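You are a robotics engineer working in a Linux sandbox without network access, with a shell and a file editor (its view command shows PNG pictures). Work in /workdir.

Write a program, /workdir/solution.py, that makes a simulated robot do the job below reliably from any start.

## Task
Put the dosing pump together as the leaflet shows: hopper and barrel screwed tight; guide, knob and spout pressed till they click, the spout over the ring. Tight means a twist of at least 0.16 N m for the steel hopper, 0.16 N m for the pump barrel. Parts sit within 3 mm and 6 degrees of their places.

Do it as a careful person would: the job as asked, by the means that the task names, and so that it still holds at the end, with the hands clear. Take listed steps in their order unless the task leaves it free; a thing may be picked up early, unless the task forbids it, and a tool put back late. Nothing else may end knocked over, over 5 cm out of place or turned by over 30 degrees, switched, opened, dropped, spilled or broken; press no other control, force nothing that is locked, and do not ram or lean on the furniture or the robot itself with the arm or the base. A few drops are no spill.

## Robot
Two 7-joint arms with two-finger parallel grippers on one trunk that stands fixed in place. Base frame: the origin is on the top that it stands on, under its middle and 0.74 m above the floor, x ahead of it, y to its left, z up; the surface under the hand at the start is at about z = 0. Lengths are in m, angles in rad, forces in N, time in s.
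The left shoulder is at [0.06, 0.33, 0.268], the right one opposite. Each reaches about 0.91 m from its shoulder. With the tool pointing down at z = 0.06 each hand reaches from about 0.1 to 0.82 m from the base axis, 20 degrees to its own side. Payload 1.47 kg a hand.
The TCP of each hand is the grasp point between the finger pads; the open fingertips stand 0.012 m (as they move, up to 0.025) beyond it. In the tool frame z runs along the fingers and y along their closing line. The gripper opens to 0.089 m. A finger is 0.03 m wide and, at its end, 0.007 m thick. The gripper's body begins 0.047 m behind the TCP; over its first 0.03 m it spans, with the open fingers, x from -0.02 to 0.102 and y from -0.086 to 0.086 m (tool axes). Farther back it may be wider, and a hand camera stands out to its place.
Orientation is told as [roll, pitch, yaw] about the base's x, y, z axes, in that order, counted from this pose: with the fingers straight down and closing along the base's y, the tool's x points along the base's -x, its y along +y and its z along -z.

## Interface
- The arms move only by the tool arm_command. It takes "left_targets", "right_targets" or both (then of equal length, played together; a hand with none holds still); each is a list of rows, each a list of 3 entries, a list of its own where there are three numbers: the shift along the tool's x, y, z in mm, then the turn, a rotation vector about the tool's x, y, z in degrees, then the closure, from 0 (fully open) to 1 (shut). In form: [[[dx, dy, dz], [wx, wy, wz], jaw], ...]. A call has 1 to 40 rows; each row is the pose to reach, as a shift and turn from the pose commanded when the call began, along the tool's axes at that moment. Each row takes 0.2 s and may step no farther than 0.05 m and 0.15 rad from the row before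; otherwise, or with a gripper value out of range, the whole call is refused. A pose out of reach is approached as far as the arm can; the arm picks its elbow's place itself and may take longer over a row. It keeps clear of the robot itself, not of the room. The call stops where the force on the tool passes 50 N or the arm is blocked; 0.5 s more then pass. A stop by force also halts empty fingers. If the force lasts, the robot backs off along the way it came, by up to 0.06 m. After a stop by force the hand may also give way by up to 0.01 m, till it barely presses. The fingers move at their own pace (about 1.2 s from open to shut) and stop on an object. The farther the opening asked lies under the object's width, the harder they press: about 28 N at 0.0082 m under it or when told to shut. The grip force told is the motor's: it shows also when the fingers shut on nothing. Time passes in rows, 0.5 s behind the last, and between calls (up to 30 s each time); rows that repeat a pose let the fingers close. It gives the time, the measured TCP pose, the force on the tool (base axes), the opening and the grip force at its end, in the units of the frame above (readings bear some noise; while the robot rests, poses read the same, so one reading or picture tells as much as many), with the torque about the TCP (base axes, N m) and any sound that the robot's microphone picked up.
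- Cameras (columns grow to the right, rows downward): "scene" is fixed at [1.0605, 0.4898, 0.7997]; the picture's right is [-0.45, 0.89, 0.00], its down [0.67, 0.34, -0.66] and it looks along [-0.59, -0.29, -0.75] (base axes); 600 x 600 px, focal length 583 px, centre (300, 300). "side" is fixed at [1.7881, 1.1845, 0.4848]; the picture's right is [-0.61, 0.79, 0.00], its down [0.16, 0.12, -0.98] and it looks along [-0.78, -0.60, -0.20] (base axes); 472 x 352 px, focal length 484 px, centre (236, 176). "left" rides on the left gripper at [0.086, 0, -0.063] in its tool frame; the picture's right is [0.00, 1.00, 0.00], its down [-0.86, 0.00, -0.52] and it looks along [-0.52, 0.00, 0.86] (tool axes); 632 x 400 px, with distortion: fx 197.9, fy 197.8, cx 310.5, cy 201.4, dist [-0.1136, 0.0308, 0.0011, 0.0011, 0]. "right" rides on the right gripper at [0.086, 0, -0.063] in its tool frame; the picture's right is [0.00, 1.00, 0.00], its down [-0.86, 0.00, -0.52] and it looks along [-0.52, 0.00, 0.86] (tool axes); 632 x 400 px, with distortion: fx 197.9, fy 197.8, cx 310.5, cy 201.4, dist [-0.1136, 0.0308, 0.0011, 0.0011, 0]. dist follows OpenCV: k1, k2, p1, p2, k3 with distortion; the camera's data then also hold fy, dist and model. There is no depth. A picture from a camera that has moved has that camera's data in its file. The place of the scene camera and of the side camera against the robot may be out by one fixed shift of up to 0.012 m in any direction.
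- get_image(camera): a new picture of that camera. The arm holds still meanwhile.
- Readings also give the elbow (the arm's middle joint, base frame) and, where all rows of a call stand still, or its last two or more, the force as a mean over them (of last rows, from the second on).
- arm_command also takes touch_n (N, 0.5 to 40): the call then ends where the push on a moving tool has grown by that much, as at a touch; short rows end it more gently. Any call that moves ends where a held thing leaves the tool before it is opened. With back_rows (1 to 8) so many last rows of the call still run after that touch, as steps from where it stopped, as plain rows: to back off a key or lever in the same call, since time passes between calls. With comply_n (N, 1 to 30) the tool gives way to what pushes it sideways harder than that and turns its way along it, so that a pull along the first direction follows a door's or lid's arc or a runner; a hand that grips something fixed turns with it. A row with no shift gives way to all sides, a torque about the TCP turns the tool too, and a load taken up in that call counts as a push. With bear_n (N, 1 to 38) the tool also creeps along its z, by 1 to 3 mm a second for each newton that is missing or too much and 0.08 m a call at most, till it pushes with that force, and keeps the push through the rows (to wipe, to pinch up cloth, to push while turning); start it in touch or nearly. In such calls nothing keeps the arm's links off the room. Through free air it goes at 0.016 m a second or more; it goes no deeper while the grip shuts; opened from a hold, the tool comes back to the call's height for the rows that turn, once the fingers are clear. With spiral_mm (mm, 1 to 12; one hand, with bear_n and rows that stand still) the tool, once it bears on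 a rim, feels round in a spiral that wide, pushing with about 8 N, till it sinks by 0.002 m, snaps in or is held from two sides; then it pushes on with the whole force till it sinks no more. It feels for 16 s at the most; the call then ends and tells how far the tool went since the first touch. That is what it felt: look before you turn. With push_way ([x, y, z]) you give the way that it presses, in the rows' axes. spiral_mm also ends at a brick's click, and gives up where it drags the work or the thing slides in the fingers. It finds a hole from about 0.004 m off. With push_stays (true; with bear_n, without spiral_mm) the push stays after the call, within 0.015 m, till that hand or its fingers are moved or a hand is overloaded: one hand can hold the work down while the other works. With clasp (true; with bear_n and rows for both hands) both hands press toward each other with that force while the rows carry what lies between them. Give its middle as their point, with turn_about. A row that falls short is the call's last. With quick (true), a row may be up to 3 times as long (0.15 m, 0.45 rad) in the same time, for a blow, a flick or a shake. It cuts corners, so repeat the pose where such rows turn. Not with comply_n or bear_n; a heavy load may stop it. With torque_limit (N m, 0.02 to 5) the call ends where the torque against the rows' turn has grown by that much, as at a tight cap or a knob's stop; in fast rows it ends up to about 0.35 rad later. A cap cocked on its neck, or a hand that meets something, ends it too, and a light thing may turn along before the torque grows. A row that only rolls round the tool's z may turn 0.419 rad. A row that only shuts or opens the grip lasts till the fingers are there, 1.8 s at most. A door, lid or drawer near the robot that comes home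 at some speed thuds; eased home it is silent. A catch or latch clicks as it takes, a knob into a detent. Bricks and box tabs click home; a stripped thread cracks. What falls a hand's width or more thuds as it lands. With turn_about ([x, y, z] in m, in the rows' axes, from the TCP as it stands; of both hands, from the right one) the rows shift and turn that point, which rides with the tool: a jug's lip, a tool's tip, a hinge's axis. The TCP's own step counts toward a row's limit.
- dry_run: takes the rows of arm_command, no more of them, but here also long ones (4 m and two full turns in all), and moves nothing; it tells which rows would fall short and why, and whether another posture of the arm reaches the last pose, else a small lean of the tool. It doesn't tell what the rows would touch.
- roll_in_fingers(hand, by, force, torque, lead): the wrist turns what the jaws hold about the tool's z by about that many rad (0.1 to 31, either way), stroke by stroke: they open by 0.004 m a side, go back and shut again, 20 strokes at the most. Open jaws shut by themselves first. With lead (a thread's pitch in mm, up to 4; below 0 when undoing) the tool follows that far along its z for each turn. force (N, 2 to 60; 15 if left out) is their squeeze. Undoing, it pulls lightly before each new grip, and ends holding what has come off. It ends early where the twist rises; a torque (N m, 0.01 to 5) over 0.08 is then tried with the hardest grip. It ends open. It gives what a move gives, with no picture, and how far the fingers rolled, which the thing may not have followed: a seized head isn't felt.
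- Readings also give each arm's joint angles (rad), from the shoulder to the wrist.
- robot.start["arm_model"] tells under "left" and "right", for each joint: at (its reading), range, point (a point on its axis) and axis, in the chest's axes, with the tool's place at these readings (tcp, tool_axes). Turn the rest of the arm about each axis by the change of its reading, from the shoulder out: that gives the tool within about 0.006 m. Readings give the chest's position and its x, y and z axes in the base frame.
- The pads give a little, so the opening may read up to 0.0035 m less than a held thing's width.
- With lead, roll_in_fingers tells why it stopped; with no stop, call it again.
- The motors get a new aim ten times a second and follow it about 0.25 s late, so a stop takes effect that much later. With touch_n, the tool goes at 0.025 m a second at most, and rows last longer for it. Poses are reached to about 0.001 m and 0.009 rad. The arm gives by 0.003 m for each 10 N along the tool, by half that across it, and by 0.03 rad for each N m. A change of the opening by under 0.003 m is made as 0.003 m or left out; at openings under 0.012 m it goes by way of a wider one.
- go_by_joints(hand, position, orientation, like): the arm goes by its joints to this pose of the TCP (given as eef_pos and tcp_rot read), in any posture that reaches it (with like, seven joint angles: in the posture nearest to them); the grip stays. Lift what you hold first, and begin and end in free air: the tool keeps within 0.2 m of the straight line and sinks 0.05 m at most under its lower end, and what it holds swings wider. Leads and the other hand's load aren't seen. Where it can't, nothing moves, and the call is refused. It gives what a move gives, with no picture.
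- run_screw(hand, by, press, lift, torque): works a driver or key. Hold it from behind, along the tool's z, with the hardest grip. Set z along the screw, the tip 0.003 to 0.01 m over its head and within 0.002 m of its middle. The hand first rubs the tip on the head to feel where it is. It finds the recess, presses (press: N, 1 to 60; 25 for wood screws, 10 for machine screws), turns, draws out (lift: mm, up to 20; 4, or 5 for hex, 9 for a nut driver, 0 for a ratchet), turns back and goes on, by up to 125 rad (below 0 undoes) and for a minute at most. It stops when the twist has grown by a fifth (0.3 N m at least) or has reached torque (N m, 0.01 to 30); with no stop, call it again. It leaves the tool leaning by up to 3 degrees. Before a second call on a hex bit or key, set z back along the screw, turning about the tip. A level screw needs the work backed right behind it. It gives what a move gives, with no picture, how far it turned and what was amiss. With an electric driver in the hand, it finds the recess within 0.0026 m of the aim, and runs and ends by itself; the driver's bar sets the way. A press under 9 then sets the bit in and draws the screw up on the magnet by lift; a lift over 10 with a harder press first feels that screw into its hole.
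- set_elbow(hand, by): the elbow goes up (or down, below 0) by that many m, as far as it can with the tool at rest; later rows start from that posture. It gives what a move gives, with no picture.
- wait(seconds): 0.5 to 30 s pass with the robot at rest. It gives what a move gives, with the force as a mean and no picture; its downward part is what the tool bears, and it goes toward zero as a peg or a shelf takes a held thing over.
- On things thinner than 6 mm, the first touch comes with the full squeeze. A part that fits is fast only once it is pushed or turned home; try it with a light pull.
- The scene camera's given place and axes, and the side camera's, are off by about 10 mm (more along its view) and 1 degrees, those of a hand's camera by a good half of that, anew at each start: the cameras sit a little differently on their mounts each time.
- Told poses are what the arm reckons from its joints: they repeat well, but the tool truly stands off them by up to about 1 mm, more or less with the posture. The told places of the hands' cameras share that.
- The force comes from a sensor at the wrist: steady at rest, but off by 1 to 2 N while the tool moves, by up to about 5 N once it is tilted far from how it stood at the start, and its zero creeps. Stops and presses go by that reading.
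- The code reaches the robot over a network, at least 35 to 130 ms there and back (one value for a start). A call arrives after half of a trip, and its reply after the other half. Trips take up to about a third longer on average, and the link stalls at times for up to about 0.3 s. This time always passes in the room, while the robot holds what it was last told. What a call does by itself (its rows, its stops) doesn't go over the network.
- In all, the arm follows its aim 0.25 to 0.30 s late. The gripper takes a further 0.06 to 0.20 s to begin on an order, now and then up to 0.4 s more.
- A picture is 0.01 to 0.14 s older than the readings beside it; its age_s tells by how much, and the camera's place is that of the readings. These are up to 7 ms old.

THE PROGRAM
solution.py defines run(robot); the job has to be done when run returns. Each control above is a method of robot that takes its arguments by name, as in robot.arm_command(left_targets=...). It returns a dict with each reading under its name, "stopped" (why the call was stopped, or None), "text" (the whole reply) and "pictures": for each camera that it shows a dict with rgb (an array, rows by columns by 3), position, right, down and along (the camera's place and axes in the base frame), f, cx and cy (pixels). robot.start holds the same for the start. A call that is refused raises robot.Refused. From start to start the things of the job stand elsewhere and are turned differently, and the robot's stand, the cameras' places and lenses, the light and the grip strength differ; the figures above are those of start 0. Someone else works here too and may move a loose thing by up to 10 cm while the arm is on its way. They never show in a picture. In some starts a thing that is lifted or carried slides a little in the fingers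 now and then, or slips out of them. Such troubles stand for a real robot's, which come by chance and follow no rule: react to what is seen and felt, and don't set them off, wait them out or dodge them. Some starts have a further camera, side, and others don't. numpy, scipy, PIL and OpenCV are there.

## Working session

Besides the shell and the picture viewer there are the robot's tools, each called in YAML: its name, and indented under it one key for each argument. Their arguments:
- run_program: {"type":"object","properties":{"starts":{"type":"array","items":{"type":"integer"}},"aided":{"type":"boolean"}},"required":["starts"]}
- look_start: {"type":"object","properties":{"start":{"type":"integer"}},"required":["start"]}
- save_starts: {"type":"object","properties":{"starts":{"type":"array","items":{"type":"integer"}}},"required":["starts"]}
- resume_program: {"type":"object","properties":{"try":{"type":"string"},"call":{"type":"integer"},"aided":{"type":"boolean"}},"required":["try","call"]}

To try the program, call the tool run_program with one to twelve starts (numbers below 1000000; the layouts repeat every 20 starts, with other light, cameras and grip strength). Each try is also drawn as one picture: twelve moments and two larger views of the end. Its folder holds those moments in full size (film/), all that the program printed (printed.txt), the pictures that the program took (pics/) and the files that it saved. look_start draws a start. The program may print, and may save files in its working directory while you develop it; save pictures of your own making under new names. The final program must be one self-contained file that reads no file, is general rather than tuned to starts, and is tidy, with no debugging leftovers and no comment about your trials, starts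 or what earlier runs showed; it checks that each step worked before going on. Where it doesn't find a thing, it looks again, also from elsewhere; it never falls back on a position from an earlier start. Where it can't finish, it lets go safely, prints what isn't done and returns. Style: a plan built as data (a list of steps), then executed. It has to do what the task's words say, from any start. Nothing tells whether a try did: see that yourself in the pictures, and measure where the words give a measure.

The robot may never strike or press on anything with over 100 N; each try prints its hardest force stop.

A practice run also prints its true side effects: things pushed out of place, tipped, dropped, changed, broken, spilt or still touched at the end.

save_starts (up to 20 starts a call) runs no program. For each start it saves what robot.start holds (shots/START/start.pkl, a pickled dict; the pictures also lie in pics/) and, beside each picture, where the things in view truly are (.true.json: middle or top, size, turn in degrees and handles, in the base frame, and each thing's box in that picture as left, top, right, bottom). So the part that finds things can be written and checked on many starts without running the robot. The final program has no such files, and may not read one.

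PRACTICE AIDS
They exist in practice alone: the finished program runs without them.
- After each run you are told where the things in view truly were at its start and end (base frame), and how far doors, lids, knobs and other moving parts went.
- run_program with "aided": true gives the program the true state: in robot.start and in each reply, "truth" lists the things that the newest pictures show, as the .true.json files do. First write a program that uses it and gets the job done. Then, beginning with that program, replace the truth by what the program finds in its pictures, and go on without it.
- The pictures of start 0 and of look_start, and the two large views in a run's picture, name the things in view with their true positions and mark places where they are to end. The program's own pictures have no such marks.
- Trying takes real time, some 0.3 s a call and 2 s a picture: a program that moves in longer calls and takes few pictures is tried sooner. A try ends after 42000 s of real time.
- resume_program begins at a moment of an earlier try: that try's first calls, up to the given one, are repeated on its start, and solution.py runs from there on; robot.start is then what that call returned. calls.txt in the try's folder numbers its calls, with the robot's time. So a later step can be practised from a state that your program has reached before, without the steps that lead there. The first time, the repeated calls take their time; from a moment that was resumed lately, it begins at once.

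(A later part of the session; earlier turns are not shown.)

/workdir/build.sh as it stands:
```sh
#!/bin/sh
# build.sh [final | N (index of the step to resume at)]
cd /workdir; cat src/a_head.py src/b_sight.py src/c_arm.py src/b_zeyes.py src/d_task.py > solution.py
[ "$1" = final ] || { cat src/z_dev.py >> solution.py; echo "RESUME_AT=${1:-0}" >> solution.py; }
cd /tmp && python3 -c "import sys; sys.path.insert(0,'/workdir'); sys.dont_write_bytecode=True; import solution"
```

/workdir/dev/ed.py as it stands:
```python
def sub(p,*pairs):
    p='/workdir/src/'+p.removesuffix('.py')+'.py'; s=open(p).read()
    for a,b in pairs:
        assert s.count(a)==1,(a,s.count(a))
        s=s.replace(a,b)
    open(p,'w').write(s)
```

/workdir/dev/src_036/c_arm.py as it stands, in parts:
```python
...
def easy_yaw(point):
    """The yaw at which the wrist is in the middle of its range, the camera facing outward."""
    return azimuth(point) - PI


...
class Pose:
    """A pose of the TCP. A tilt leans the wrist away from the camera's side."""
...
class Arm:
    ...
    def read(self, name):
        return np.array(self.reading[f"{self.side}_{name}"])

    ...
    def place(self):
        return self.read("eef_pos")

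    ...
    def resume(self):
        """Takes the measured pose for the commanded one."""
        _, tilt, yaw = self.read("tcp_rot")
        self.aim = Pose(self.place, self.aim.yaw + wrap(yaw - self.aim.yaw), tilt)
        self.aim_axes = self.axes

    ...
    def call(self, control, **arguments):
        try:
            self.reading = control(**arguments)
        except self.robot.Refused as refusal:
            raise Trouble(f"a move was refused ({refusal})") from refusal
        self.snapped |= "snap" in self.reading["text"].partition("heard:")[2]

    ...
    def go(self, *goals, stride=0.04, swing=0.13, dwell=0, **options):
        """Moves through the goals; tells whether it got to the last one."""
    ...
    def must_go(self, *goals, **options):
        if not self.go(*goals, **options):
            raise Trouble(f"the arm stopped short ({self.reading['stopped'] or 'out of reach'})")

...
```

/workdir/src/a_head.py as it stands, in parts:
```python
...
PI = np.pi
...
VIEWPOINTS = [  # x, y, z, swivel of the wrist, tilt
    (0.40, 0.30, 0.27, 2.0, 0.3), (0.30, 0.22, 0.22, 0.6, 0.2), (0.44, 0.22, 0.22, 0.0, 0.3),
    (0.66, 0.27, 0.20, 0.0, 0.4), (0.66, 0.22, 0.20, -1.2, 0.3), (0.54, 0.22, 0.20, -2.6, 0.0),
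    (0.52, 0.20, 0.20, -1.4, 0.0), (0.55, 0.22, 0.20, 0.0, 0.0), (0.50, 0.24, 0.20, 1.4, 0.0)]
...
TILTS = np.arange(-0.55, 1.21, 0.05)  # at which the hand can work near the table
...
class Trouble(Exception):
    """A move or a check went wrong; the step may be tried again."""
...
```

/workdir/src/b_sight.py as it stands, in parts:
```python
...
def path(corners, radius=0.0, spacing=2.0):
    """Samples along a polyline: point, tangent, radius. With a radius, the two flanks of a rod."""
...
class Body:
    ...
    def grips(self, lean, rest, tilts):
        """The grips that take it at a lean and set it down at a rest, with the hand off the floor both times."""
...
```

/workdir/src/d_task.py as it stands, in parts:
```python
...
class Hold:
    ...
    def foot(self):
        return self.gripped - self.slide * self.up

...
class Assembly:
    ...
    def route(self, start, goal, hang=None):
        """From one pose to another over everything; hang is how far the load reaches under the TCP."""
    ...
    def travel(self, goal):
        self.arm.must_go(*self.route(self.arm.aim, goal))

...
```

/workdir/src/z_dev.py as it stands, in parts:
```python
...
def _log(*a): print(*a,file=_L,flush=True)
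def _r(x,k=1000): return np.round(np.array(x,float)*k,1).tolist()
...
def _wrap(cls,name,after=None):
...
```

```bash
cd /workdir; sed -n 300,600p src/d_task.py; cat src/z_dev.py
```

```text
        if not -0.004 < arm.width - grip.width < 0.006:
            self.bad_yaws.append(pose.yaw)
            del self.places[part]
            raise Trouble("the fingers did not get hold of it")
        foot = arm.axes.T @ (self.places[part].foot - arm.place)
        foot[1] = pose.axes[:, 1] @ (self.places[part].foot - pose.place)  # the fingers have centred it
        self.hold = Hold(foot, replace(grip, tilt=grip.tilt + arm.read("tcp_rot")[1] - pose.tilt))
        arm.must_go(arm.aim.shifted(0.03 * UP), stride=0.002, dwell=3)
        if unloaded - arm.force[2] > self.step.heft:
            arm.go(arm.aim.shifted(-0.03 * UP), stride=0.002, touch_n=5)
            self.let_go()
            raise Trouble("it is stuck in its holder")

    def set_down(self, places, next_grips=()):
        """Sets the carried part down at the one of some places that suits the hand best, now and for a next grip."""
        arm = self.arm
        place, pose = self.best_in_reach([(cost + min(5, self.least_cost(next_grips, [place])), place, pose) for place in places
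                                          for cost, pose in self.grip_poses(self.hold.grip, place)])
        self.travel(Pose.putting(self.hold.foot, place.foot + 0.02 * UP, pose.yaw, pose.tilt))
        self.check_hold()
        arm.go(arm.aim.shifted(-0.03 * UP), stride=0.002, touch_n=3)
        self.let_go()
        self.places.pop(self.step.part, None)
        return place

    def fetch(self):
        """Gets the part into the hand. A fallen one is laid where the hand can turn it, and set on its foot."""
        for _ in range(5):
            if not self.hold:
                self.pick()
            if self.places[self.step.part].lean < 0.6:
                return
            rest = self.hold.grip.rest
            place = self.set_down(self.free_places(rest), self.turning_grips(rest) if rest else self.step.grips)
            self.survey(place.surroundings)
        raise Trouble("it does not stay on its foot")

    def check_hold(self):
        if self.arm.width < self.step.width / 2:
            raise Trouble("it slipped out of the fingers")

    def watch(self):
        """Measures how far the carried part has slid, and gives a view of what is around it."""
        self.check_hold()
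        view, around = self.look()
        if not self.step.slack:
            unslid = self.carried().moved(z=self.hold.slide)
            rise, share = self.eyes.rise(SHAPES[self.step.part], unslid, [view], np.arange(-0.012, 0.001, 0.002))
            if share > SEEN:
                self.hold = replace(self.hold, slide=-rise if rise < -0.0012 else 0.0)
        return around

    def over_seat(self, z, yaw, aside=(0.0, 0.0)):
        """What puts the carried part over its seat at a height, as Pose.putting takes it."""
        seat, grip = self.seat(z), self.hold.grip
        yaw = grip.pose(seat, yaw).yaw
        return self.hold.foot, seat.foot + turn(0, 0, yaw) @ [*aside, 0.0], yaw, grip.tilt

    def carry(self):
        """Brings the part to just over its seat; gives the views of the pump that it went by."""
        arm, entry = self.arm, self.step.entry + min(self.step.slack, 0.006)
        for _ in range(3):
            yaw = self.choose_seat_grip([self.hold.grip])[1].yaw
            self.go_to_lookout(yaw, self.hold.grip.tilt)
            views = [self.watch()]
            if self.spot(PUMP, views) > 0.01:
                continue
            self.travel(Pose.putting(*self.over_seat(entry + 0.012, yaw)))
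            views.append(self.watch())
            if self.spot(PUMP, views) < 0.005:
                arm.bring(*self.over_seat(entry + 0.005, yaw))
                return views
        raise Trouble("the pump does not stay in one place")

    def sink(self):
        """Lowers the carried part until it touches, slowly at first; tells how far over its seat it is then."""
        arm, step = self.arm, self.step
        for most, stride in ((0.014 + step.slack / 2, 0.0007), (0.1, 0.002)):
            drop = min(most, self.carried().foot[2] - step.loose + 0.003)
            if drop < stride or not arm.go(arm.aim.shifted(-drop * UP), stride=stride, touch_n=3):
                break
        self.check_hold()
        return self.carried().foot[2] - step.loose

    def gauge(self):
        """Measures how far the carried part has slid, by setting its foot on the rim of the seat."""
        arm, step = self.arm, self.step
        arm.must_go(arm.aim.shifted((step.entry - step.loose + 0.004) * UP))
        arm.bring(*self.over_seat(self.carried().foot[2], arm.aim.yaw, (0.008, 0.0)), within=0.001)
        self.hold = replace(self.hold, slide=self.hold.slide + self.sink() + step.loose - step.entry)

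    def lower(self, views):
        """Lowers the part into its seat. Where it lands on a rim, looks again and tries a little to the side."""
        arm, step = self.arm, self.step
        cell, gaps = (0.0, 0.0), {}
        for count in range(PECKS):
            gap = self.sink()
            if gap > step.slack + 0.002 and count % 4 == 0:
                self.spot(PUMP, [*views, self.watch()])
                gap = self.carried().foot[2] - step.loose
            if gap <= step.slack + 0.002:
                self.seated = self.felt = True
                return
            gaps = {tried: high for tried, high in gaps.items() if high < gap + 0.004} | {cell: gap}
            cell = next_feeler(gaps)
            if step.gauged and count % 8 == 3:
                self.gauge()
            arm.must_go(arm.aim.shifted(0.004 * UP))
            arm.bring(*self.over_seat(self.carried().foot[2], arm.aim.yaw, cell))
        if not step.is_round:
            self.hold = self.hold.sagged(next(self.sags))
        raise Trouble("it does not go into its seat")

    # Fixing it there

    def inspect(self, z):
        """Checks by sight that the part stands in its seat at a height; tells where it is."""
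        arm, step = self.arm, self.step
        part = SHAPES[step.part].beside(self.things[PUMP].shape.shifted((*-np.array(step.seat), -z)))
        for look_again in (False, True):
            if look_again or not self.is_over_seat():
                self.go_to_lookout(arm.aim.yaw - look_again * 0.8 * np.sign(arm.aim.yaw - easy_yaw(arm.place)))
            view = self.eyes.look()
            self.spot(PUMP, [view.without(SHAPES[step.part].solids(self.seat(z)), self.eyes.mount)])
            rise = swing = 0.0
            if step.is_round:
                rise, share = self.eyes.rise(part, self.seat(z), [view], np.arange(-0.006, 0.013, 0.002))
            else:
                swing, share = self.eyes.swing(part, self.seat(z), [view])
            is_seen = share > (GLIMPSED if self.felt else SEEN) and rise > step.home - z - 0.004
            if is_seen and rise < 0.003 + step.slack / 4 and abs(swing) < np.radians(5 if self.fixed else 20):
                return self.seat(z).moved(z=min(rise, 0.0), yaw=swing)
        if not self.fixed:
            self.seated = self.felt = False
            self.places.pop(step.part, None)
            if is_seen:
                self.places[step.part] = self.seat(z).moved(z=rise, yaw=swing)
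        raise Trouble("it is not seen sitting in its seat")

    def screw(self):
        """Turns the part down its thread, stroke by stroke, until it is tight."""
        arm, step = self.arm, self.step
        place = self.inspect(step.loose)
        grip = self.go_over_seat(step.grips[:1]).pose(place, 0.0).place
        lowest = grip - (place.foot[2] - step.home) * UP
        opening = step.width + RELEASE
        low, high = self.choose_stroke(lowest, opening)
        arm.must_go(replace(arm.aim, place=at_height(arm.aim.place, grip[2] + 0.05)), Pose(grip + 0.05 * UP, high, 0.0))
        arm.set_opening(opening)
        arm.bring(np.zeros(3), grip + 0.03 * UP, high, 0.0, 0.001)
        arm.must_go(arm.aim.shifted(-0.03 * UP), touch_n=6)
        for _ in range(int(7 * PI / (high - low)) + 3):
            arm.bring(np.zeros(3), grip, high, 0.0, 0.001)
            idle = arm.twist
            arm.set_opening(0)
            self.check_hold()
            sink = (high - low) / (2 * PI) * THREAD_PITCH
            if not arm.go(Pose(arm.aim.place - sink * UP, low, 0.0), torque_limit=0.08) and self.tighten(low, idle):
                self.fixed = True
                return self.let_go()
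            grip = at_height(grip, max(lowest[2], grip[2] - (high - arm.aim.yaw) / (2 * PI) * THREAD_PITCH))
            arm.set_opening(opening)
        raise Trouble("it does not come tight")

    def tighten(self, low, idle):
        """Turns on in small steps, reading the twist at rest; tells whether that came to be tight."""
        arm, twists = self.arm, [0.0]
        while arm.aim.yaw > low - 0.05 and len(twists) < 30 and (len(twists) < 6 or max(twists[-3:]) > 0.06):
            arm.must_go(Pose(arm.aim.place, arm.aim.yaw - 0.035, 0.0), dwell=2)
            twists.append(arm.twist - idle)
            if min(twists[-2:]) >= TIGHT or twists[-1] >= 1.5 * TIGHT:
                return True
        return False

    def press(self):
        """Sets the fingertips on the part, turns it to face the right way and presses ever harder till it snaps home."""
        arm, step = self.arm, self.step
        place = self.inspect(step.loose)
        grip = self.go_over_seat(step.presses)
        pose = grip.pose(replace(place, foot=self.seat(step.loose).foot), arm.aim.yaw)
        arm.set_opening(grip.opening)
        arm.bring(np.zeros(3), pose.place + 0.02 * UP, pose.yaw, pose.tilt)
        arm.go(arm.aim.shifted(-0.02 * UP), stride=0.002, touch_n=4)
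        if not step.is_round:
            arm.set_opening(0)
            if abs(arm.width - grip.width) > 0.003:
                raise Trouble("the fingers did not get hold of it")
            arm.must_go(grip.pose(self.seat(step.loose), pose.yaw), swing=0.05, dwell=1)
        if arm.go(arm.aim.shifted(-0.012 * UP), stride=0.002, touch_n=4):
            raise Trouble("the fingertips did not meet it")
        for force in (10, 18, 25, 31, 38, 38):
            if not arm.snapped:
                arm.push_down(force)
        if not arm.snapped:
            arm.push_on()
        self.fixed = arm.snapped
        arm.relax()
        if not self.fixed:
            raise Trouble("it does not click")
        self.let_go()
        arm.set_opening(step.grips[0].opening)

    # Whole steps

    def attempt(self):
        """Does whatever is left of the step, and checks the outcome."""
        step = self.step
        if not self.seated:
            self.fetch()
            self.lower(self.carry())
            self.let_go()
        if step.screwed and not self.fixed:
            self.screw()
        if step.presses and not self.fixed:
            self.press()
        self.inspect(step.home)

    def recover(self):
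        """Gets the hand clear after a trouble, with the part if it still holds that."""
        arm, step = self.arm, self.step
        if self.hold and arm.width > step.width / 2:
            arm.go(arm.aim.shifted(max(0.01, step.entry + 0.015 - self.carried().foot[2]) * UP), stride=0.02)
            return
        if self.hold:
            self.places.pop(step.part, None)
            self.seated = PUMP in self.places and np.linalg.norm((self.carried().foot - self.seat(0.0).foot)[:2]) < 0.005
        self.let_go()

    def do(self, step):
        self.step, self.hold, self.bad_yaws = step, None, []
        self.seated = self.felt = self.fixed = self.arm.snapped = False
        for attempts_left in reversed(range(ATTEMPTS)):
            try:
                self.attempt()
                break
            except Trouble as trouble:
                print(f"{step.part}: {trouble}")
                self.recover()
                if not attempts_left:
                    raise
        self.add_to_pump(step)

    def add_to_pump(self, step):
        del self.things[step.part]
        self.places.pop(step.part, None)
        pump = self.things[PUMP]
        self.things[PUMP] = replace(pump, shape=pump.shape + SHAPES[step.part].shifted((*step.seat, step.home)))
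        if step.part == "hopper lid":
            self.things[PUMP] = replace(self.things[PUMP], mark=SHAPES[step.part], marked_at=(*step.seat, step.home))

    def withdraw(self):
        """Sets a part that is still held back where it stood, and takes the hand clear of the pump."""
        arm = self.arm
        if self.hold:
            self.set_down([self.places[self.step.part]])
        arm.go(replace(arm.aim, place=at_height(arm.aim.place, max(arm.aim.place[2], OVER_THE_PUMP + 0.06))).drawn_in())


def run(robot):
    right = Arm(robot, "right", robot.start)
    job = None
    to_do = list(PLAN)
    try:
        right.go(Pose(at_height(right.place, RIGHT_HAND_REST[2]), 0.0, 0.0), Pose(np.array(RIGHT_HAND_REST), 0.0, 0.0))
        job = Assembly(Arm(robot, "left", right.reading))
        while to_do:
            job.do(to_do[0])
            print(f"{to_do.pop(0).part}: done")
    except Trouble as trouble:
        print(f"Not done: {', '.join(step.part for step in to_do)} ({trouble})")
    try:
        job and job.withdraw()
    except Trouble as trouble:
        print(f"The hand is not clear of the work ({trouble})")


# ---- development logging
import functools,time as _t
_L=open('log.txt','w'); _S={'n':0,'T':{},'pic':0}
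def _log(*a): print(*a,file=_L,flush=True)
def _r(x,k=1000): return np.round(np.array(x,float)*k,1).tolist()
def _truth(o):
    t=o.get('truth') or []
    for x in (t['things'] if isinstance(t,dict) else t): _S['T'][x['name']]=x
def _tr(name):
    t=_S['T'].get('dosing pump base' if name==PUMP else name)
    return '' if not t else 'TRUE %s y%s t%s z%s'%(_r(t['centre'][:2]),t['yaw'],t['tilt'],_r(t['foot_top_z']))
def _wrap(cls,name,after=None):
    f=getattr(cls,name)
    @functools.wraps(f)
    def g(s,*a,**k):
        if not after: _log('#%d %s'%(_S['n'],name), s.step.part if name=='attempt' else '')
        o=f(s,*a,**k)
        if after: after(s,o,*a,**k)
        return o
    setattr(cls,name,g)
def _cmd(s,o,rows,**k):
    l=s.reading; _truth(l); j=_S.get('job')
    if (k and ('touch_n' not in k or len(rows)<9)) or l['stopped'] or 'heard' in l['text'] or 'reach' in l['text']:
        ex=[x[:110] for x in l['text'].split('\n') if not x.startswith(('left_','right_','chest','clock','left joints','stopped'))]
        _log('   #%d t%.0f'%(_S['n'],l['clock']),' '.join('%s=%s'%(a[:6],b) for a,b in k.items() if a!='push_way'),'p',_r(s.place),'rot',np.round(s.read('tcp_rot'),2).tolist(),'F',_r(s.force,1),'Tz %.2f w%.1f'%(s.twist,1000*s.width),'foot %s'%_r(j.carried().foot) if j and j.hold else '',(l['stopped'] or '')[13:50],ex or '')
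_wrap(Arm,'command',_cmd)
_wrap(Arm,'raise_elbow',lambda s,o:_log('    elbow',np.round(s.read('elbow'),2).tolist(),np.round(s.read('joint angles'),2).tolist()))
_wrap(Eyes,'follow',lambda s,o,sh,p,v:_S.get('quiet') or _log('     follow',len(v),_r(o[0].foot),'y%.1f'%np.degrees(o[0].yaw),'share %.2f'%o[1]))
_wrap(Eyes,'rise',lambda s,o,*a:_log('     rise %.1f share %.2f'%(1000*o[0],o[1]),_tr(_S['job'].step.part)))
_wrap(Eyes,'swing',lambda s,o,*a:_log('     swing %.1f share %.2f'%(np.degrees(o[0]),o[1]),_tr(_S['job'].step.part)))
_find=Eyes.find
def _f(s,*a,**k):
    _S['quiet']=1; o=_find(s,*a,**k); _S['quiet']=0; _log('     FIND',_r(o[0].foot),'y%.1f'%np.degrees(o[0].yaw),'lean %.0f'%np.degrees(o[0].lean),'share %.2f'%o[1]); return o
Eyes.find=_f
_wrap(Assembly,'spot',lambda s,o,n,v:_log('    spot',n,'pic',_S['pic'],'moved %.1f'%(1000*o),_tr(n)))
_wrap(Assembly,'sink',lambda s,o:_log('    DOWN' if o<=s.step.slack+.002 else '    RIM',s.step.part,_r(s.carried().foot),'seat',_r(s.seat(s.step.loose).foot),_tr(s.step.part)))
_wrap(Assembly,'choose_grip',lambda s,o:_log('    grip tilt %.2f'%o[0].tilt,o[0].facing and round(o[0].facing,2),'world %.2f w%.0f rest %.2f'%(o[1].tilt,1000*o[0].width,o[0].rest),'swivel %.2f'%(o[1].yaw-easy_yaw(o[1].place))))
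_wrap(Assembly,'tighten',lambda s,o,l,idle:_log('    tighten',o,'%.2f'%(s.arm.twist-idle)))
_take=Assembly.take
def _tk(s,*a):
    f=s.arm.force; _take(s,*a); _log('    weight %.2f'%(f-s.arm.force)[2],_tr(s.step.part))
Assembly.take=_tk
_wrap(Eyes,'calibrate',lambda s,o,*a:_log('  mount',_r(s.mount)))
_wrap(Assembly,'locate_fallen',lambda s,o,n,a,v:_log('    FALLEN',n in s.places and (_r(s.places[n].world(BODIES[n].shape.top/2*UP)),round(np.degrees(s.places[n].lean))),_tr(n)))
for _n in 'attempt survey take set_down gauge carry lower inspect screw press recover withdraw'.split(): _wrap(Assembly,_n)
_init=Assembly.__init__
def _i(s,arm):
    _init(s,arm); _S['job']=s
    for st in _SKIP: s.add_to_pump(st)
Assembly.__init__=_i
_run=run; _SKIP=[]
def run(robot):
    global PLAN,print
    _truth(robot.start)
    for name in('arm_command','dry_run','get_image','set_elbow'):
        def w(f=getattr(robot,name),name=name,**k):
            _S['n']+=1
            if _S['n']>1500: raise RuntimeError('too many calls')
            o=f(**k)
            if name=='get_image': _S['pic']+=1; _truth(o)
            if name=='dry_run' and 'every row is in' not in o['text']: _log('    dry:',o['text'][:260].replace('\n',' | '))
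            return o
        setattr(robot,name,w)
    import builtins
    def print(*a,**k):
        if k: return builtins.print(*a,**k)
        builtins.print('PRINT',*a,file=_L,flush=True)
        if not a[0].endswith(': done'): builtins.print(*a)
    if robot.start['clock']>1: _SKIP[:]=PLAN[:RESUME_AT]; PLAN=PLAN[RESUME_AT:]
    _run(robot); _log('end calls',_S['n'],'t',_S['job'].arm.reading['clock'],'cpu %.0f'%_t.process_time())
```

```bash
cd /workdir; cat dev/drop2.py; cat dev/sum.sh dev/fl.sh dev/ed.py; ls dev runs; cat dev/r4.py; cat dev/t5.py
```

```text
_dropped=set(); _carry=Assembly.carry; _rng=np.random.default_rng(int(_t.time()))
def _c(job):
    step,arm=job.step,job.arm
    if step.is_round and step.part not in _dropped and step.part.split()[1] in DROP:
        _dropped.add(step.part)
        yaw=job.choose_seat_grip([job.hold.grip])[1].yaw
        goal=Pose(job.seat(OVER_THE_PUMP+job.hang()).foot+0.06*level(yaw),yaw,job.hold.grip.tilt).drawn_in()
        poses=arm.way(job.route(arm.aim,goal),0.04,0.13)[:22]
        ok=[k for k in range(2,len(poses)) if job.clearance(at_height(poses[k].place,.02)[None])>.07 and poses[k].place[1]<.36] or [1]
        k=_rng.choice(ok); poses=poses[:k+3]; rows=arm.rows(poses)
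        for r in rows[k-1:]: r[2]=arm.jaw_for(step.width+0.016)
        arm.command(rows); arm.resume(); arm.set_opening(0)
        _log('DROP',step.part,'at',_r(poses[k].place))
        job.check_hold()
    return _carry(job)
Assembly.carry=_c
#!/bin/sh
# sum.sh RUN : compact summary of the logs of a run
for d in /workdir/runs/$1_*; do python3 - $d <<'P'
import sys,re,collections
L=open(sys.argv[1]+'/log.txt').read().split('\n'); rim=collections.Counter(); other=[]; part=''; F=[]
for l in L:
    m=re.search(r'attempt \w+ (\w+)',l)
    if m: part=m.group(1)
    if ' RIM ' in l: rim[part]+=1
    m=re.search(r'bear_n=(\d+).*snap',l)
    if m: F.append(m.group(1))
    m=re.search(r'moved ([\d.]+)',l)
    if m and float(m.group(1))>2.5: other.append('%s:moved %s'%(part,m.group(1)))
    if 'dry:' in l: other.append(part+':dry')
    if 'survey' in l and '#1 ' not in l: other.append('survey')
    if 'left the' in l or 'thud' in l: other.append(part+':LEFT/thud')
    if 'FIND' in l and part!='valve': other.append(part+':find')
print(sys.argv[1].split('/')[-1],'rims',dict(rim),'clicks',F,dict(collections.Counter(other)),[l for l in L if l.startswith('end')])
P
done
#!/bin/sh
# fl.sh RUN : the fall-recovery lines of the logs
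for d in /workdir/runs/$1_*; do echo "== $d"; awk '/DROP/{on=1} / lower /{on=0} on' $d/log.txt | grep -E "DROP|FALLEN|grip tilt|PRINT|weight|set_down|touch_=|dry:|thud|spot (inl|ste|hop|pump [bp][ai][rs]|rod|pis)" | sed -E 's/ +/ /g; s/foot \[[^]]*\]//; s/Tz [-.0-9]+//; s/w [0-9]+ \(left hand\)://' | cut -c1-${2:-150}; done
def sub(p,*pairs):
    p='/workdir/src/'+p.removesuffix('.py')+'.py'; s=open(p).read()
    for a,b in pairs:
        assert s.count(a)==1,(a,s.count(a))
        s=s.replace(a,b)
    open(p,'w').write(s)
dev:
ba.py
base.py
crop.py
drop.py
drop2.py
e1.py
e2.py
e3.py
e4.py
e5.py
e6.py
e7.py
e8.py
ed.py
ev.py
fl.sh
geo.py
j1.py
j2.py
j3.py
kin.py
lay.py
log.sh
m0.pkl
m1.pkl
mounts.pkl
o.png
p1.py
p2.py
p3.py
p4.py
pl.py
r1.py
r2.py
r3.py
r4.py
sheet.py
src_024
src_027
src_029
src_036
src_old
sum.sh
t1.py
t2.py
t3.py
t4.py
t5.py
t6.py
t7.py
u1.py
v1.py
v10.py
v11.py
v11s.py
v12.py
v2.py
v3.py
v4.py
v5.py
v6.py
v7.py
v8.py
v9.py
vl.py
x4.npy
x_slide.py

runs:
002_start2
003_start2
004_start4
005_start4
006_start4
007_start4
008_start4
009_start4
010_start4
011_start4
012_start0
013_start0
013_start1
013_start8
014_start5
015_start2
015_start3
015_start6
015_start7
016_start1
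016_start10
016_start11
016_start12
016_start13
016_start14
016_start15
016_start16
016_start17
016_start18
016_start19
016_start6
017_start0
017_start6
018_start6
019_start6
020_start6
021_start6
022_start6
023_start6
024_start1
024_start11
024_start14
024_start2
024_start3
024_start7
025_start14
025_start18
025_start2
026_start15
026_start18
026_start2
026_start7
027_start14
027_start15
027_start2
027_start3
027_start6
027_start7
028_start20
028_start21
028_start24
028_start25
028_start28
028_start30
028_start31
029_start25
029_start32
029_start33
029_start36
029_start37
029_start38
029_start39
030_start37
030_start40
030_start41
031_start37
032_start37
033_start37
034_start37
035_start37
036_start42
036_start43
036_start44
036_start45
036_start46
036_start48
036_start51
036_start54
037_start44
038_start44
039_start0
039_start13
039_start17
039_start2
039_start6
039_start8
040_start60
040_start61
040_start62
040_start63
041_start60
042_start60
043_start60
044_start2
044_start7
"""offline: chains that right a fallen part, over layouts and random places"""
import sys; sys.path.insert(0,'/workdir/dev'); sys.dont_write_bytecode=True
import os,collections,time; os.chdir('/tmp')
exec(''.join(open('/workdir/src/'+f).read() for f in ('a_head.py','b_sight.py','c_arm.py','b_zeyes.py','d_task.py')))
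from lay import layout
class A:
    aim=Pose(np.array([.4,.3,.3]),3.,0.)
    def can_go(s,*a): return True
def job(n,k):
    T=layout(n); j=Assembly(A())
    for name,th in j.things.items():
        t=T['dosing pump base' if name==PUMP else name]; c=np.array(t['centre'][:2]); y=np.radians(t['yaw'])
        if 'spout' in name: c=c-.023*level(y-PI/2)[:2]
        j.places[name]=standing([*c,th.stances[0].foot[2]],y)
    j.flat_spots=np.linspace(j.places["inlet valve"].foot, j.places["steel hopper"].foot, 11)[1:8:2, :2]
    for st in PLAN[:k]: j.add_to_pump(st)
    j.step=PLAN[k]; return j
def chain(j,p):
    part=j.step.part; out=[]
    for _ in range(5):
        j.places[part]=p
        if p.lean<.6: j.choose_grip(); return out
        g,pose=j.choose_grip(); nxt=j.turning_grips(g.rest) if g.rest else j.step.grips
        p,q=j.best_in_reach([(c+min(5,j.least_cost(nxt,[p])),p,q) for p in j.free_places(g.rest) for c,q in j.grip_poses(g,p)])
        out.append('%.2f>%.2f'%(pose.tilt,q.tilt))
        if 'lid' in part and p.lean<3: return out
    return ['LOOP']
if __name__=='__main__':
  rng=np.random.default_rng(0)
  for k in map(int,sys.argv[1]):
    b=BODIES[PLAN[k].part]
    for lean in b.rests[:-1]:
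        if k==2 and lean<3: continue
        R=[]; t=time.time()
        for n in (0,1,2,3,4,7,12,17):
            j=job(n,k); a=j.places[j.step.part].foot; s=j.seat(0).foot
            while 1:
                c=a+(s-a)*rng.uniform(0,1)+rng.normal(0,.04,3); p=b.stances(lean,50)[rng.integers(50)].moved(*c[:2])
                if j.clearance(np.vstack(b.shape.solids(p)))>.004: break
            try: R.append(','.join(chain(j,p)))
            except Trouble: R.append('NONE')
        print(PLAN[k].part,'%.2f'%lean,len(b.grips(lean,next(r for r in b.rests if r<lean-.6),TILTS)),R,'%.0fs'%(time.time()-t),flush=True)
"""offline: finding fallen parts"""
exec(open('/workdir/dev/t4.py').read().split("if __name__")[0])
from multiprocessing import Pool
CASES=[('0','steel hopper'),('6','steel hopper'),('17','steel hopper'),('2','steel hopper'),('0','pump barrel'),('8','pump barrel'),('6','pump barrel'),('0','pump piston'),('2','pump piston'),('6','pump piston'),('8','pump piston'),
 ('0','hopper lid'),('17','hopper lid'),('6','hopper lid'),('0','rod guide'),('2','rod guide'),('6','rod guide'),('8','rod guide'),('17','rod guide'),('0','piston knob'),('2','piston knob'),('6','piston knob'),('17','piston knob'),('0','inlet valve'),('6','inlet valve'),('17','inlet valve'),('8','inlet valve')]
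def one(case):
    cv2.setNumThreads(1)
    run,name='039_start'+case[0],case[1]; V,T=survey_of(run); e=eyes(run); t=time.time(); b=BODIES[name]; c=np.array(T[name]['centre'])
    taken=[]
    if not WIDE: globals()['WORK_AREA']=(*c[:2]-.04,*c[:2]+.04)
    if WIDE:
        B=T['dosing pump base']; taken=BASE.posts(standing([*B['centre'][:2],0],np.radians(B['yaw']))); taken=taken[taken[:,2]>.01]
    F=[e.find_at_rest(b.shape if l else SHAPES[name],b,l,V,taken) for l in b.rests]; p,s=max(F,key=itemgetter(1)); mid=p.world(b.shape.top/2*UP)
    v=min(V,key=lambda v:np.linalg.norm(v.place-c)*(1+abs(v.pixels(c,e.mount)-310-200j)/400)+(v.clear[v.cells(v.pixels(c,e.mount))]==0))
    k=int(np.clip(1.0*np.linalg.norm(v.place-c)/max(b.shape.top,.05),2,8))
    return '%-3s %-13s err %s lean %.0f true %s shares %s %.0fs'%(case[0],name,(1000*(mid-c)).round(1),np.degrees(p.lean),T[name]['tilt'],' '.join('%.2f'%f[1] for f in F),time.time()-t),draw(v,[(b.shape,p)],e.mount,k,240)
WIDE='wide' in sys.argv
if __name__=='__main__':
    keys=[a for a in sys.argv[1:] if a!='wide']
    R=Pool(2).map(one,[c for c in CASES if not keys or any(k in c[1] for k in keys)],1)
    print('\n'.join(r[0] for r in R)); sheet([r[1] for r in R],7)
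```

```bash
cd /workdir; for d in runs/044_*; do echo == $d; grep -nE "elbow|PRINT|dry:|DROP|FALLEN|grip tilt" $d/log.txt | cut -c1-220 | tail -45; done
```

```text
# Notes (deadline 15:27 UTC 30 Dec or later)
Leaflet: valve into end boss (as it stands), hopper screwed over it, lid, barrel on middle boss, piston, guide, knob, spout (over ring). Same in all layouts.
Start 9 can't be simulated. shots/N has starts 0..19. Only the left arm is needed; park right arm first (up z .45, then [.33,-.40,.45]).
Layout: pump tray ~(.235-.30,.22) yaw~180, base (.45-.56,.17-.285) any yaw, hopper tray (.68-.80,.23-.27), leaflet y<0.07 height .265
Arm posture drifts in null space with arm_command (joint 1 end) -> use go_by_joints(like=)
Left q7 = yaw - azimuth + pi (limit 3.054) -> keep yaw-azimuth in (-6.19,-0.09), middle -pi = camera on the outer side. Vertical-tool reach 0.72 from shoulder (.06,.33): lid & hopper need a tilted grasp.
Vertical tool needs r>=~0.22 from shoulder (q4 limit) -> spout (r .14-.19) needs tilt. Gripper = xArm G1: finger pivot y = w/2+.026 (+.012 radius), .049..037 behind TCP; tips .012(open)..025(shut) beyond TCP.
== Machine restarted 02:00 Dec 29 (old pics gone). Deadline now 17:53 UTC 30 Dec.
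Run 025 (experiment): deeper off-axis tube grip jammed the spout in its holder, lifted and spilled the tray (start 18). Run 026: collar grip lifts cleanly; each slide (1 per ~25 s in slide starts) = tilt +3deg, yaw +-4deg. -> carry by collar, let go, press by tube (self-aligns).
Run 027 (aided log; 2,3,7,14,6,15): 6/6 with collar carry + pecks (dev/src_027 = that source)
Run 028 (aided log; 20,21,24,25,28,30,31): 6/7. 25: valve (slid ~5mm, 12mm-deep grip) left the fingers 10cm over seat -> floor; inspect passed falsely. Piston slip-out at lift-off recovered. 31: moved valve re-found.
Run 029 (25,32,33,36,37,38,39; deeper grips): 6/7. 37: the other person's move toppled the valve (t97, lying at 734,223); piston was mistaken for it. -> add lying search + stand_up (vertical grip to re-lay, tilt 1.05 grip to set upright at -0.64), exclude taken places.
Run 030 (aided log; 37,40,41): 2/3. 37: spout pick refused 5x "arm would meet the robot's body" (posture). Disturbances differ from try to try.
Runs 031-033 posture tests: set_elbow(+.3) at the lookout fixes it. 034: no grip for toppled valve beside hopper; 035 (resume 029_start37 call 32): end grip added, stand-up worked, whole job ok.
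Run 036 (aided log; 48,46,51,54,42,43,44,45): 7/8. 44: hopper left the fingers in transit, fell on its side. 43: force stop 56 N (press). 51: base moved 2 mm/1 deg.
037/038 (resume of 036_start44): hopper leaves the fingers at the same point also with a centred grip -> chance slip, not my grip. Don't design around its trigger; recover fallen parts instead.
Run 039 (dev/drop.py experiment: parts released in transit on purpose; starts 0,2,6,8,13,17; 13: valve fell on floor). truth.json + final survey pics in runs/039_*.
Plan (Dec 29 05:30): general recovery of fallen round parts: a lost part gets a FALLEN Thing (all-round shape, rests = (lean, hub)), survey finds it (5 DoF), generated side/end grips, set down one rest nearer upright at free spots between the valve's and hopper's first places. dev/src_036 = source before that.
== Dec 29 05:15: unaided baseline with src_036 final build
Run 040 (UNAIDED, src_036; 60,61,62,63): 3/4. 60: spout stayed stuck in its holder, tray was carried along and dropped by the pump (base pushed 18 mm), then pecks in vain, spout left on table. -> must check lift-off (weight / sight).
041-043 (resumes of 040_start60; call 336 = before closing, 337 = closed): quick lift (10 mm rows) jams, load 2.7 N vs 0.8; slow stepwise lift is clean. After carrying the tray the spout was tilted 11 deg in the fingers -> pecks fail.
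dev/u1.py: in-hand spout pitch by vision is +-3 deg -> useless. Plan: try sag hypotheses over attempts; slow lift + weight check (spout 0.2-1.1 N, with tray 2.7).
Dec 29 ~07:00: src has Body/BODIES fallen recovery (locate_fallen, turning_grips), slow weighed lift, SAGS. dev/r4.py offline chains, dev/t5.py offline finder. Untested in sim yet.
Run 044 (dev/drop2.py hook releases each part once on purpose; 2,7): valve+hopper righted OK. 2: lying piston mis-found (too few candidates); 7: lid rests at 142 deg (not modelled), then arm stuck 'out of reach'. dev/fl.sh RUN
== runs/044_start2
116:    FALLEN ([720.3, 281.3, 17.7], 0) TRUE [720.0, 281.0] y-97.0 t0 z[4.0, 32.0]
117:    grip tilt 0.00 None world 0.00 w13 rest 0.00 swivel 0.00
118:    elbow [0.23, 0.34, 0.51] [-0.09, 0.43, 0.19, 1.71, -0.1, 1.0, 0.07]
141:PRINT inlet valve: done
143:    grip tilt 0.25 None world 0.25 w59 rest 0.00 swivel 0.00
144:    elbow [0.27, 0.31, 0.48] [0.06, 0.61, 0.19, 1.49, -0.14, 0.8, 0.09]
154:DROP steel hopper at [751.6, 183.8, 264.8]
155:PRINT steel hopper: it slipped out of the fingers
169:    FALLEN ([837.3, 130.8, 39.9], 72) TRUE [837.0, 130.0] y-151.0 t71 z[-16.0, 95.0]
170:    grip tilt 2.06 -1.57 world 0.80 w59 rest 1.45 swivel -0.53
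171:    elbow [0.33, 0.28, 0.38] [0.16, 1.0, 0.07, 1.08, 0.82, 0.51, -1.22]
193:    FALLEN ([722.0, 279.4, 33.2], 79) TRUE [722.0, 279.0] y154.0 t79 z[-17.0, 84.0]
194:    grip tilt -0.48 1.57 world 0.90 w59 rest 0.00 swivel 1.42
195:    elbow [0.31, 0.26, 0.41] [0.22, 0.89, 0.28, 1.24, -1.12, 1.43, 2.14]
217:    FALLEN ([720.3, 282.4, 53.5], 0) TRUE [720.0, 282.0] y120.0 t0 z[4.0, 102.0]
218:    grip tilt 0.00 None world 0.00 w59 rest 0.00 swivel 0.00
219:    elbow [0.23, 0.34, 0.51] [-0.15, 0.44, 0.26, 1.7, -0.13, 1.02, 0.08]
258:PRINT steel hopper: done
260:    grip tilt 0.25 None world 0.25 w18 rest 0.00 swivel -0.00
261:    elbow [0.26, 0.33, 0.49] [-0.03, 0.57, 0.12, 1.56, -0.09, 0.77, 0.06]
270:DROP hopper lid at [795.8, 280.3, 165.0]
271:PRINT hopper lid: it slipped out of the fingers
285:    FALLEN ([798.9, 275.7, 17.9], 0) TRUE [798.0, 275.0] y-170.0 t0 z[4.0, 32.0]
286:    grip tilt 0.25 None world 0.25 w18 rest 0.00 swivel 0.00
287:    elbow [0.26, 0.26, 0.47] [-2.69, -0.64, 2.66, 1.52, 0.39, 0.82, -0.23]
311:PRINT hopper lid: done
313:    grip tilt 0.00 None world 0.00 w32 rest 0.00 swivel 0.00
314:    elbow [-0.04, 0.47, 0.51] [-2.24, 0.78, 2.96, 2.86, -0.16, 1.07, 0.14]
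323:DROP pump barrel at [244.9, 169.6, 177.5]
324:PRINT pump barrel: it slipped out of the fingers
336:    FALLEN ([243.6, 170.3, 41.6], 0) TRUE [243.0, 171.0] y-178.0 t0 z[4.0, 79.0]
337:    grip tilt 0.00 None world 0.00 w32 rest 0.00 swivel 0.00
338:    elbow [-0.04, 0.46, 0.51] [-2.28, 0.79, 2.99, 2.86, -0.12, 1.07, 0.1]
378:PRINT pump barrel: done
380:    grip tilt 0.00 None world 0.00 w10 rest 0.00 swivel 0.00
381:    elbow [-0.08, 0.48, 0.49] [-2.37, 0.91, 2.92, 2.91, -0.2, 1.13, 0.18]
390:DROP pump piston at [325.2, 169.7, 199.5]
391:PRINT pump piston: it slipped out of the fingers
402:    FALLEN ([309.7, 44.2, 7.8], 90) TRUE [283.0, 192.0] y-115.0 t96 z[-8.0, 36.0]
403:PRINT pump piston: the hand has no room or no reach for it
406:PRINT pump piston: the hand has no room or no reach for it
409:PRINT pump piston: the hand has no room or no reach for it
412:PRINT pump piston: the hand has no room or no reach for it
415:PRINT pump piston: the hand has no room or no reach for it
417:PRINT Not done: pump piston, rod guide, piston knob, filling spout (the hand has no room or no reach for it)
== runs/044_start7
32:    grip tilt 0.00 None world 0.00 w13 rest 0.00 swivel 0.00
33:    elbow [0.24, 0.34, 0.5] [-0.1, 0.5, 0.14, 1.6, -0.08, 1.05, 0.05]
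44:DROP inlet valve at [714.9, 317.8, 260.4]
45:PRINT inlet valve: it slipped out of the fingers
60:    FALLEN ([725.8, 291.7, 11.9], 100) TRUE [728.0, 292.0] y-168.0 t97 z[-1.0, 26.0]
61:    grip tilt 0.00 0.0 world 0.00 w28 rest 1.69 swivel 0.24
62:    elbow [0.23, 0.34, 0.51] [-0.15, 0.45, 0.26, 1.68, -0.13, 1.02, 0.34]
85:    FALLEN ([746.1, 301.4, 11.0], 94) TRUE [748.0, 301.0] y48.0 t97 z[-2.0, 27.0]
86:    grip tilt -0.43 1.57 world 1.20 w13 rest 0.00 swivel -0.77
87:    elbow [0.27, 0.39, 0.47] [-0.28, 0.66, 0.1, 1.8, 1.75, 0.88, -2.43]
110:    FALLEN ([746.9, 307.9, 16.2], 0) TRUE [749.0, 308.0] y143.0 t0 z[4.0, 32.0]
111:    grip tilt 0.00 None world 0.00 w13 rest 0.00 swivel 0.00
112:    elbow [0.25, 0.31, 0.5] [0.14, 0.52, -0.14, 1.57, 0.08, 1.06, -0.05]
135:PRINT inlet valve: done
137:    grip tilt 0.25 None world 0.25 w59 rest 0.00 swivel 0.00
138:    elbow [0.27, 0.28, 0.47] [0.24, 0.64, -0.07, 1.43, 0.06, 0.82, -0.04]
147:DROP steel hopper at [790.4, 193.9, 211.1]
148:PRINT steel hopper: it slipped out of the fingers
162:    FALLEN ([811.6, 187.5, 51.2], 0) TRUE [813.0, 188.0] y175.0 t0 z[4.0, 102.0]
163:    grip tilt 0.40 None world 0.40 w59 rest 0.00 swivel 0.00
164:    elbow [0.27, 0.28, 0.47] [0.24, 0.63, -0.07, 1.52, 0.06, 0.59, -0.03]
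210:PRINT steel hopper: done
212:    grip tilt 0.25 None world 0.25 w18 rest 0.00 swivel -0.00
213:    elbow [0.28, 0.32, 0.47] [0.04, 0.66, 0.0, 1.42, -0.01, 0.82, 0.01]
223:DROP hopper lid at [689.7, 279.9, 264.8]
224:PRINT hopper lid: it slipped out of the fingers
238:    FALLEN ([763.6, 320.9, 3.5], 180) TRUE [764.0, 321.0] y-132.0 t142 z[-15.0, 53.0]
239:    grip tilt -1.94 1.57 world 1.20 w60 rest 1.42 swivel -0.20
240:    elbow [0.28, 0.33, 0.47] [0.02, 0.65, -0.05, 1.82, 2.7, 0.56, -2.82]
246:PRINT hopper lid: the hopper lid is not where it was
260:    FALLEN ([765.0, 320.0, 3.4], 180) TRUE [764.0, 321.0] y-132.0 t142 z[-15.0, 53.0]
261:    grip tilt -1.94 1.57 world 1.20 w60 rest 1.42 swivel -0.20
262:    elbow [0.33, 0.31, 0.4] [0.14, 0.95, -0.36, 1.85, -0.45, -0.95, 0.46]
268:PRINT hopper lid: the hopper lid is not where it was
273:PRINT hopper lid: the arm stopped short (out of reach)
279:PRINT hopper lid: the arm stopped short (out of reach)
285:PRINT hopper lid: the arm stopped short (out of reach)
288:PRINT Not done: hopper lid, pump barrel, pump piston, rod guide, piston knob, filling spout (the arm stopped short (out of reach))
```

```bash
cd /workdir; cp -r src dev/src_044; cat > /tmp/e.py <<'E'
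import sys; sys.path.insert(0,'/workdir/dev')
from ed import sub
sub('a_head',
("RIGHT_HAND_REST = (0.33, -0.40, 0.45)\n",
 "RIGHT_HAND_REST = (0.33, -0.40, 0.45)\nHIGH_PLACE = np.array([0.45, 0.33, 0.42])  # where the left hand is free to turn over ...\nEASY_POSTURE = [0.0, -0.3, 0.0, 1.7, 0.0, 1.4, 0.0]  # ... into these joint angles\n"))
sub('b_sight',
("def search(shape, stances, area, taken, views, mount, count=3):","def search(shape, stances, area, taken, views, mount):"),
("    for _ in range(count):\n        stance, spot","    for _ in range(3 if len(stances) == 1 else 12):\n        stance, spot"),
('"blue", 7.4, (PI, 1.42, 0.0)),','"blue", 7.4, (PI, 2.47, 1.0, 0.0)),'),
("    def stances(self, lean, count):",
'''    def nearest_rest(self, lean):
        return min(self.rests, key=lambda rest: abs(rest - lean))

    def next_rest(self, lean):
        """The most upright rest that one swing of the hand takes it to."""
        return min(rest for rest in self.rests if rest > self.nearest_rest(lean) - (TILTS[-1] - TILTS[0]))

    def stances(self, lean, count):'''))
sub('c_arm',
("    @staticmethod\n    def jaw_for",
'''    @property
    def is_wrist_flipped(self):
        *_, roll, bend, _ = self.read("joint angles")
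        return bend < 0 or abs(roll) > 2

    @staticmethod
    def jaw_for'''),
("    def picture(self):",
'''    def unwind(self):
        """Goes by the joints into the easy posture."""
        self.call(self.robot.go_by_joints, hand=self.side, position=HIGH_PLACE.tolist(), orientation=[0.0, 0.0, PI],
                  like=EASY_POSTURE)
        self.aim = Pose(HIGH_PLACE, easy_yaw(HIGH_PLACE), 0.0)
        self.resume()

    def picture(self):'''))
sub('d_task',
("        views = []\n        for x, y, z, swivel, tilt in VIEWPOINTS:","        self.straighten_wrist()\n        views = []\n        for x, y, z, swivel, tilt in VIEWPOINTS:"),
("            self.arm.must_go(pose) if views else self.travel(pose)\n","            self.arm.must_go(*([pose] if views else self.route(self.arm.aim, pose)))\n"),
("        rest = next(rest for rest in body.rests if rest < lean - 0.6)\n","        rest = body.next_rest(lean)\n"),
("            rest = min(body.rests, key=lambda rest: abs(rest - place.lean))\n            further_costs = dict.fromkeys(body.grips(place.lean, rest, (-0.4, 0.0, 0.4, 0.8)), 4.0)\n",
 "            further_costs = dict.fromkeys(body.grips(place.lean, body.nearest_rest(place.lean), (-0.4, 0.0, 0.4, 0.8)), 4.0)\n"),
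("    def go_to_lookout(self",
'''    def straighten_wrist(self):
        """A steep tilt can leave the wrist bent the other way, where it has too little range."""
        arm = self.arm
        if arm.is_wrist_flipped:
            arm.go(*self.route(arm.aim, replace(arm.aim, place=HIGH_PLACE)))
            if arm.place[2] < HIGH_PLACE[2] - 0.06:
                raise Trouble("the hand does not get high enough to turn over")
            arm.unwind()

    def go_to_lookout(self'''),
("""        if self.hold:
            self.places.pop(step.part, None)
            self.seated =""","""        if self.hold or step.part in self.places and not self.seated and self.places[step.part].foot[2] < step.loose - 0.01:
            self.places.pop(step.part, None)
        if self.hold:
            self.seated ="""),
)
sub('z_dev',("('arm_command','dry_run','get_image','set_elbow')","('arm_command','dry_run','get_image','set_elbow','go_by_joints')"),
("_wrap(Eyes,'follow'","_wrap(Arm,'unwind',lambda s,o:_log('    UNWIND',_r(s.place),np.round(s.read('joint angles'),2).tolist(),s.reading['text'][:200].replace('\\n',' | ')))\n_wrap(Eyes,'follow'"))
E
python3 /tmp/e.py && ./build.sh 2 && sed -n 255,275p runs/044_start7/log.txt | cut -c1-200; python3 dev/r4.py 2
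```

```text
     follow 9 [559.0, 206.3, 0.0] y116.2 share 0.56
     FIND [763.7, 319.6, 4.8] y-0.0 lean 0 share 0.29
     FIND [763.7, 319.6, 4.8] y-0.0 lean 0 share 0.29
     FIND [765.0, 320.0, 17.1] y-0.0 lean 180 share 0.28
     FIND [763.5, 340.7, 31.6] y-169.9 lean 79 share 0.24
    FALLEN ([765.0, 320.0, 3.4], 180) TRUE [764.0, 321.0] y-132.0 t142 z[-15.0, 53.0]
    grip tilt -1.94 1.57 world 1.20 w60 rest 1.42 swivel -0.20
    elbow [0.33, 0.31, 0.4] [0.14, 0.95, -0.36, 1.85, -0.45, -0.95, 0.46]
     follow 1 [766.0, 323.1, 17.1] y-0.0 share 0.24
     FIND [767.3, 329.5, 31.5] y-0.0 lean 180 share 0.31
    spot hopper lid pic 88 moved 3.3 TRUE [764.0, 321.0] y-132.0 t142 z[-15.0, 53.0]
     follow 1 [766.9, 322.8, 17.1] y-0.0 share 0.19
     FIND [766.3, 331.9, 31.5] y0.0 lean 180 share 0.28
PRINT hopper lid: the hopper lid is not where it was
#337 recover 
#338 attempt hopper lid
#338 survey 
   #348 t741  p [660.0, 252.0, 220.9] rot [0.0, 0.36, -2.85] F [0.3, -0.2, -0.4] Tz 0.03 w75.9   ['left hand out of reach, approached as far as the arm can: row 4 (row 4: joint 7 at its end (1 is at t
PRINT hopper lid: the arm stopped short (out of reach)
#348 recover 
   #349 t742  p [658.9, 252.1, 226.8] rot [0.0, 0.36, -2.86] F [0.1, 0.1, -0.6] Tz 0.00 w75.9   ['left hand out of reach, approached as far as the arm can: row 1 (row 1: joint 6, 7 at its end (1 is at
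hopper lid 3.14 64 ['1.20>0.53', '1.20>0.53', '1.20>0.53', '1.05>0.38', '1.20>0.53', '1.10>0.43', '1.20>0.53', '1.20>0.53'] 41s
```

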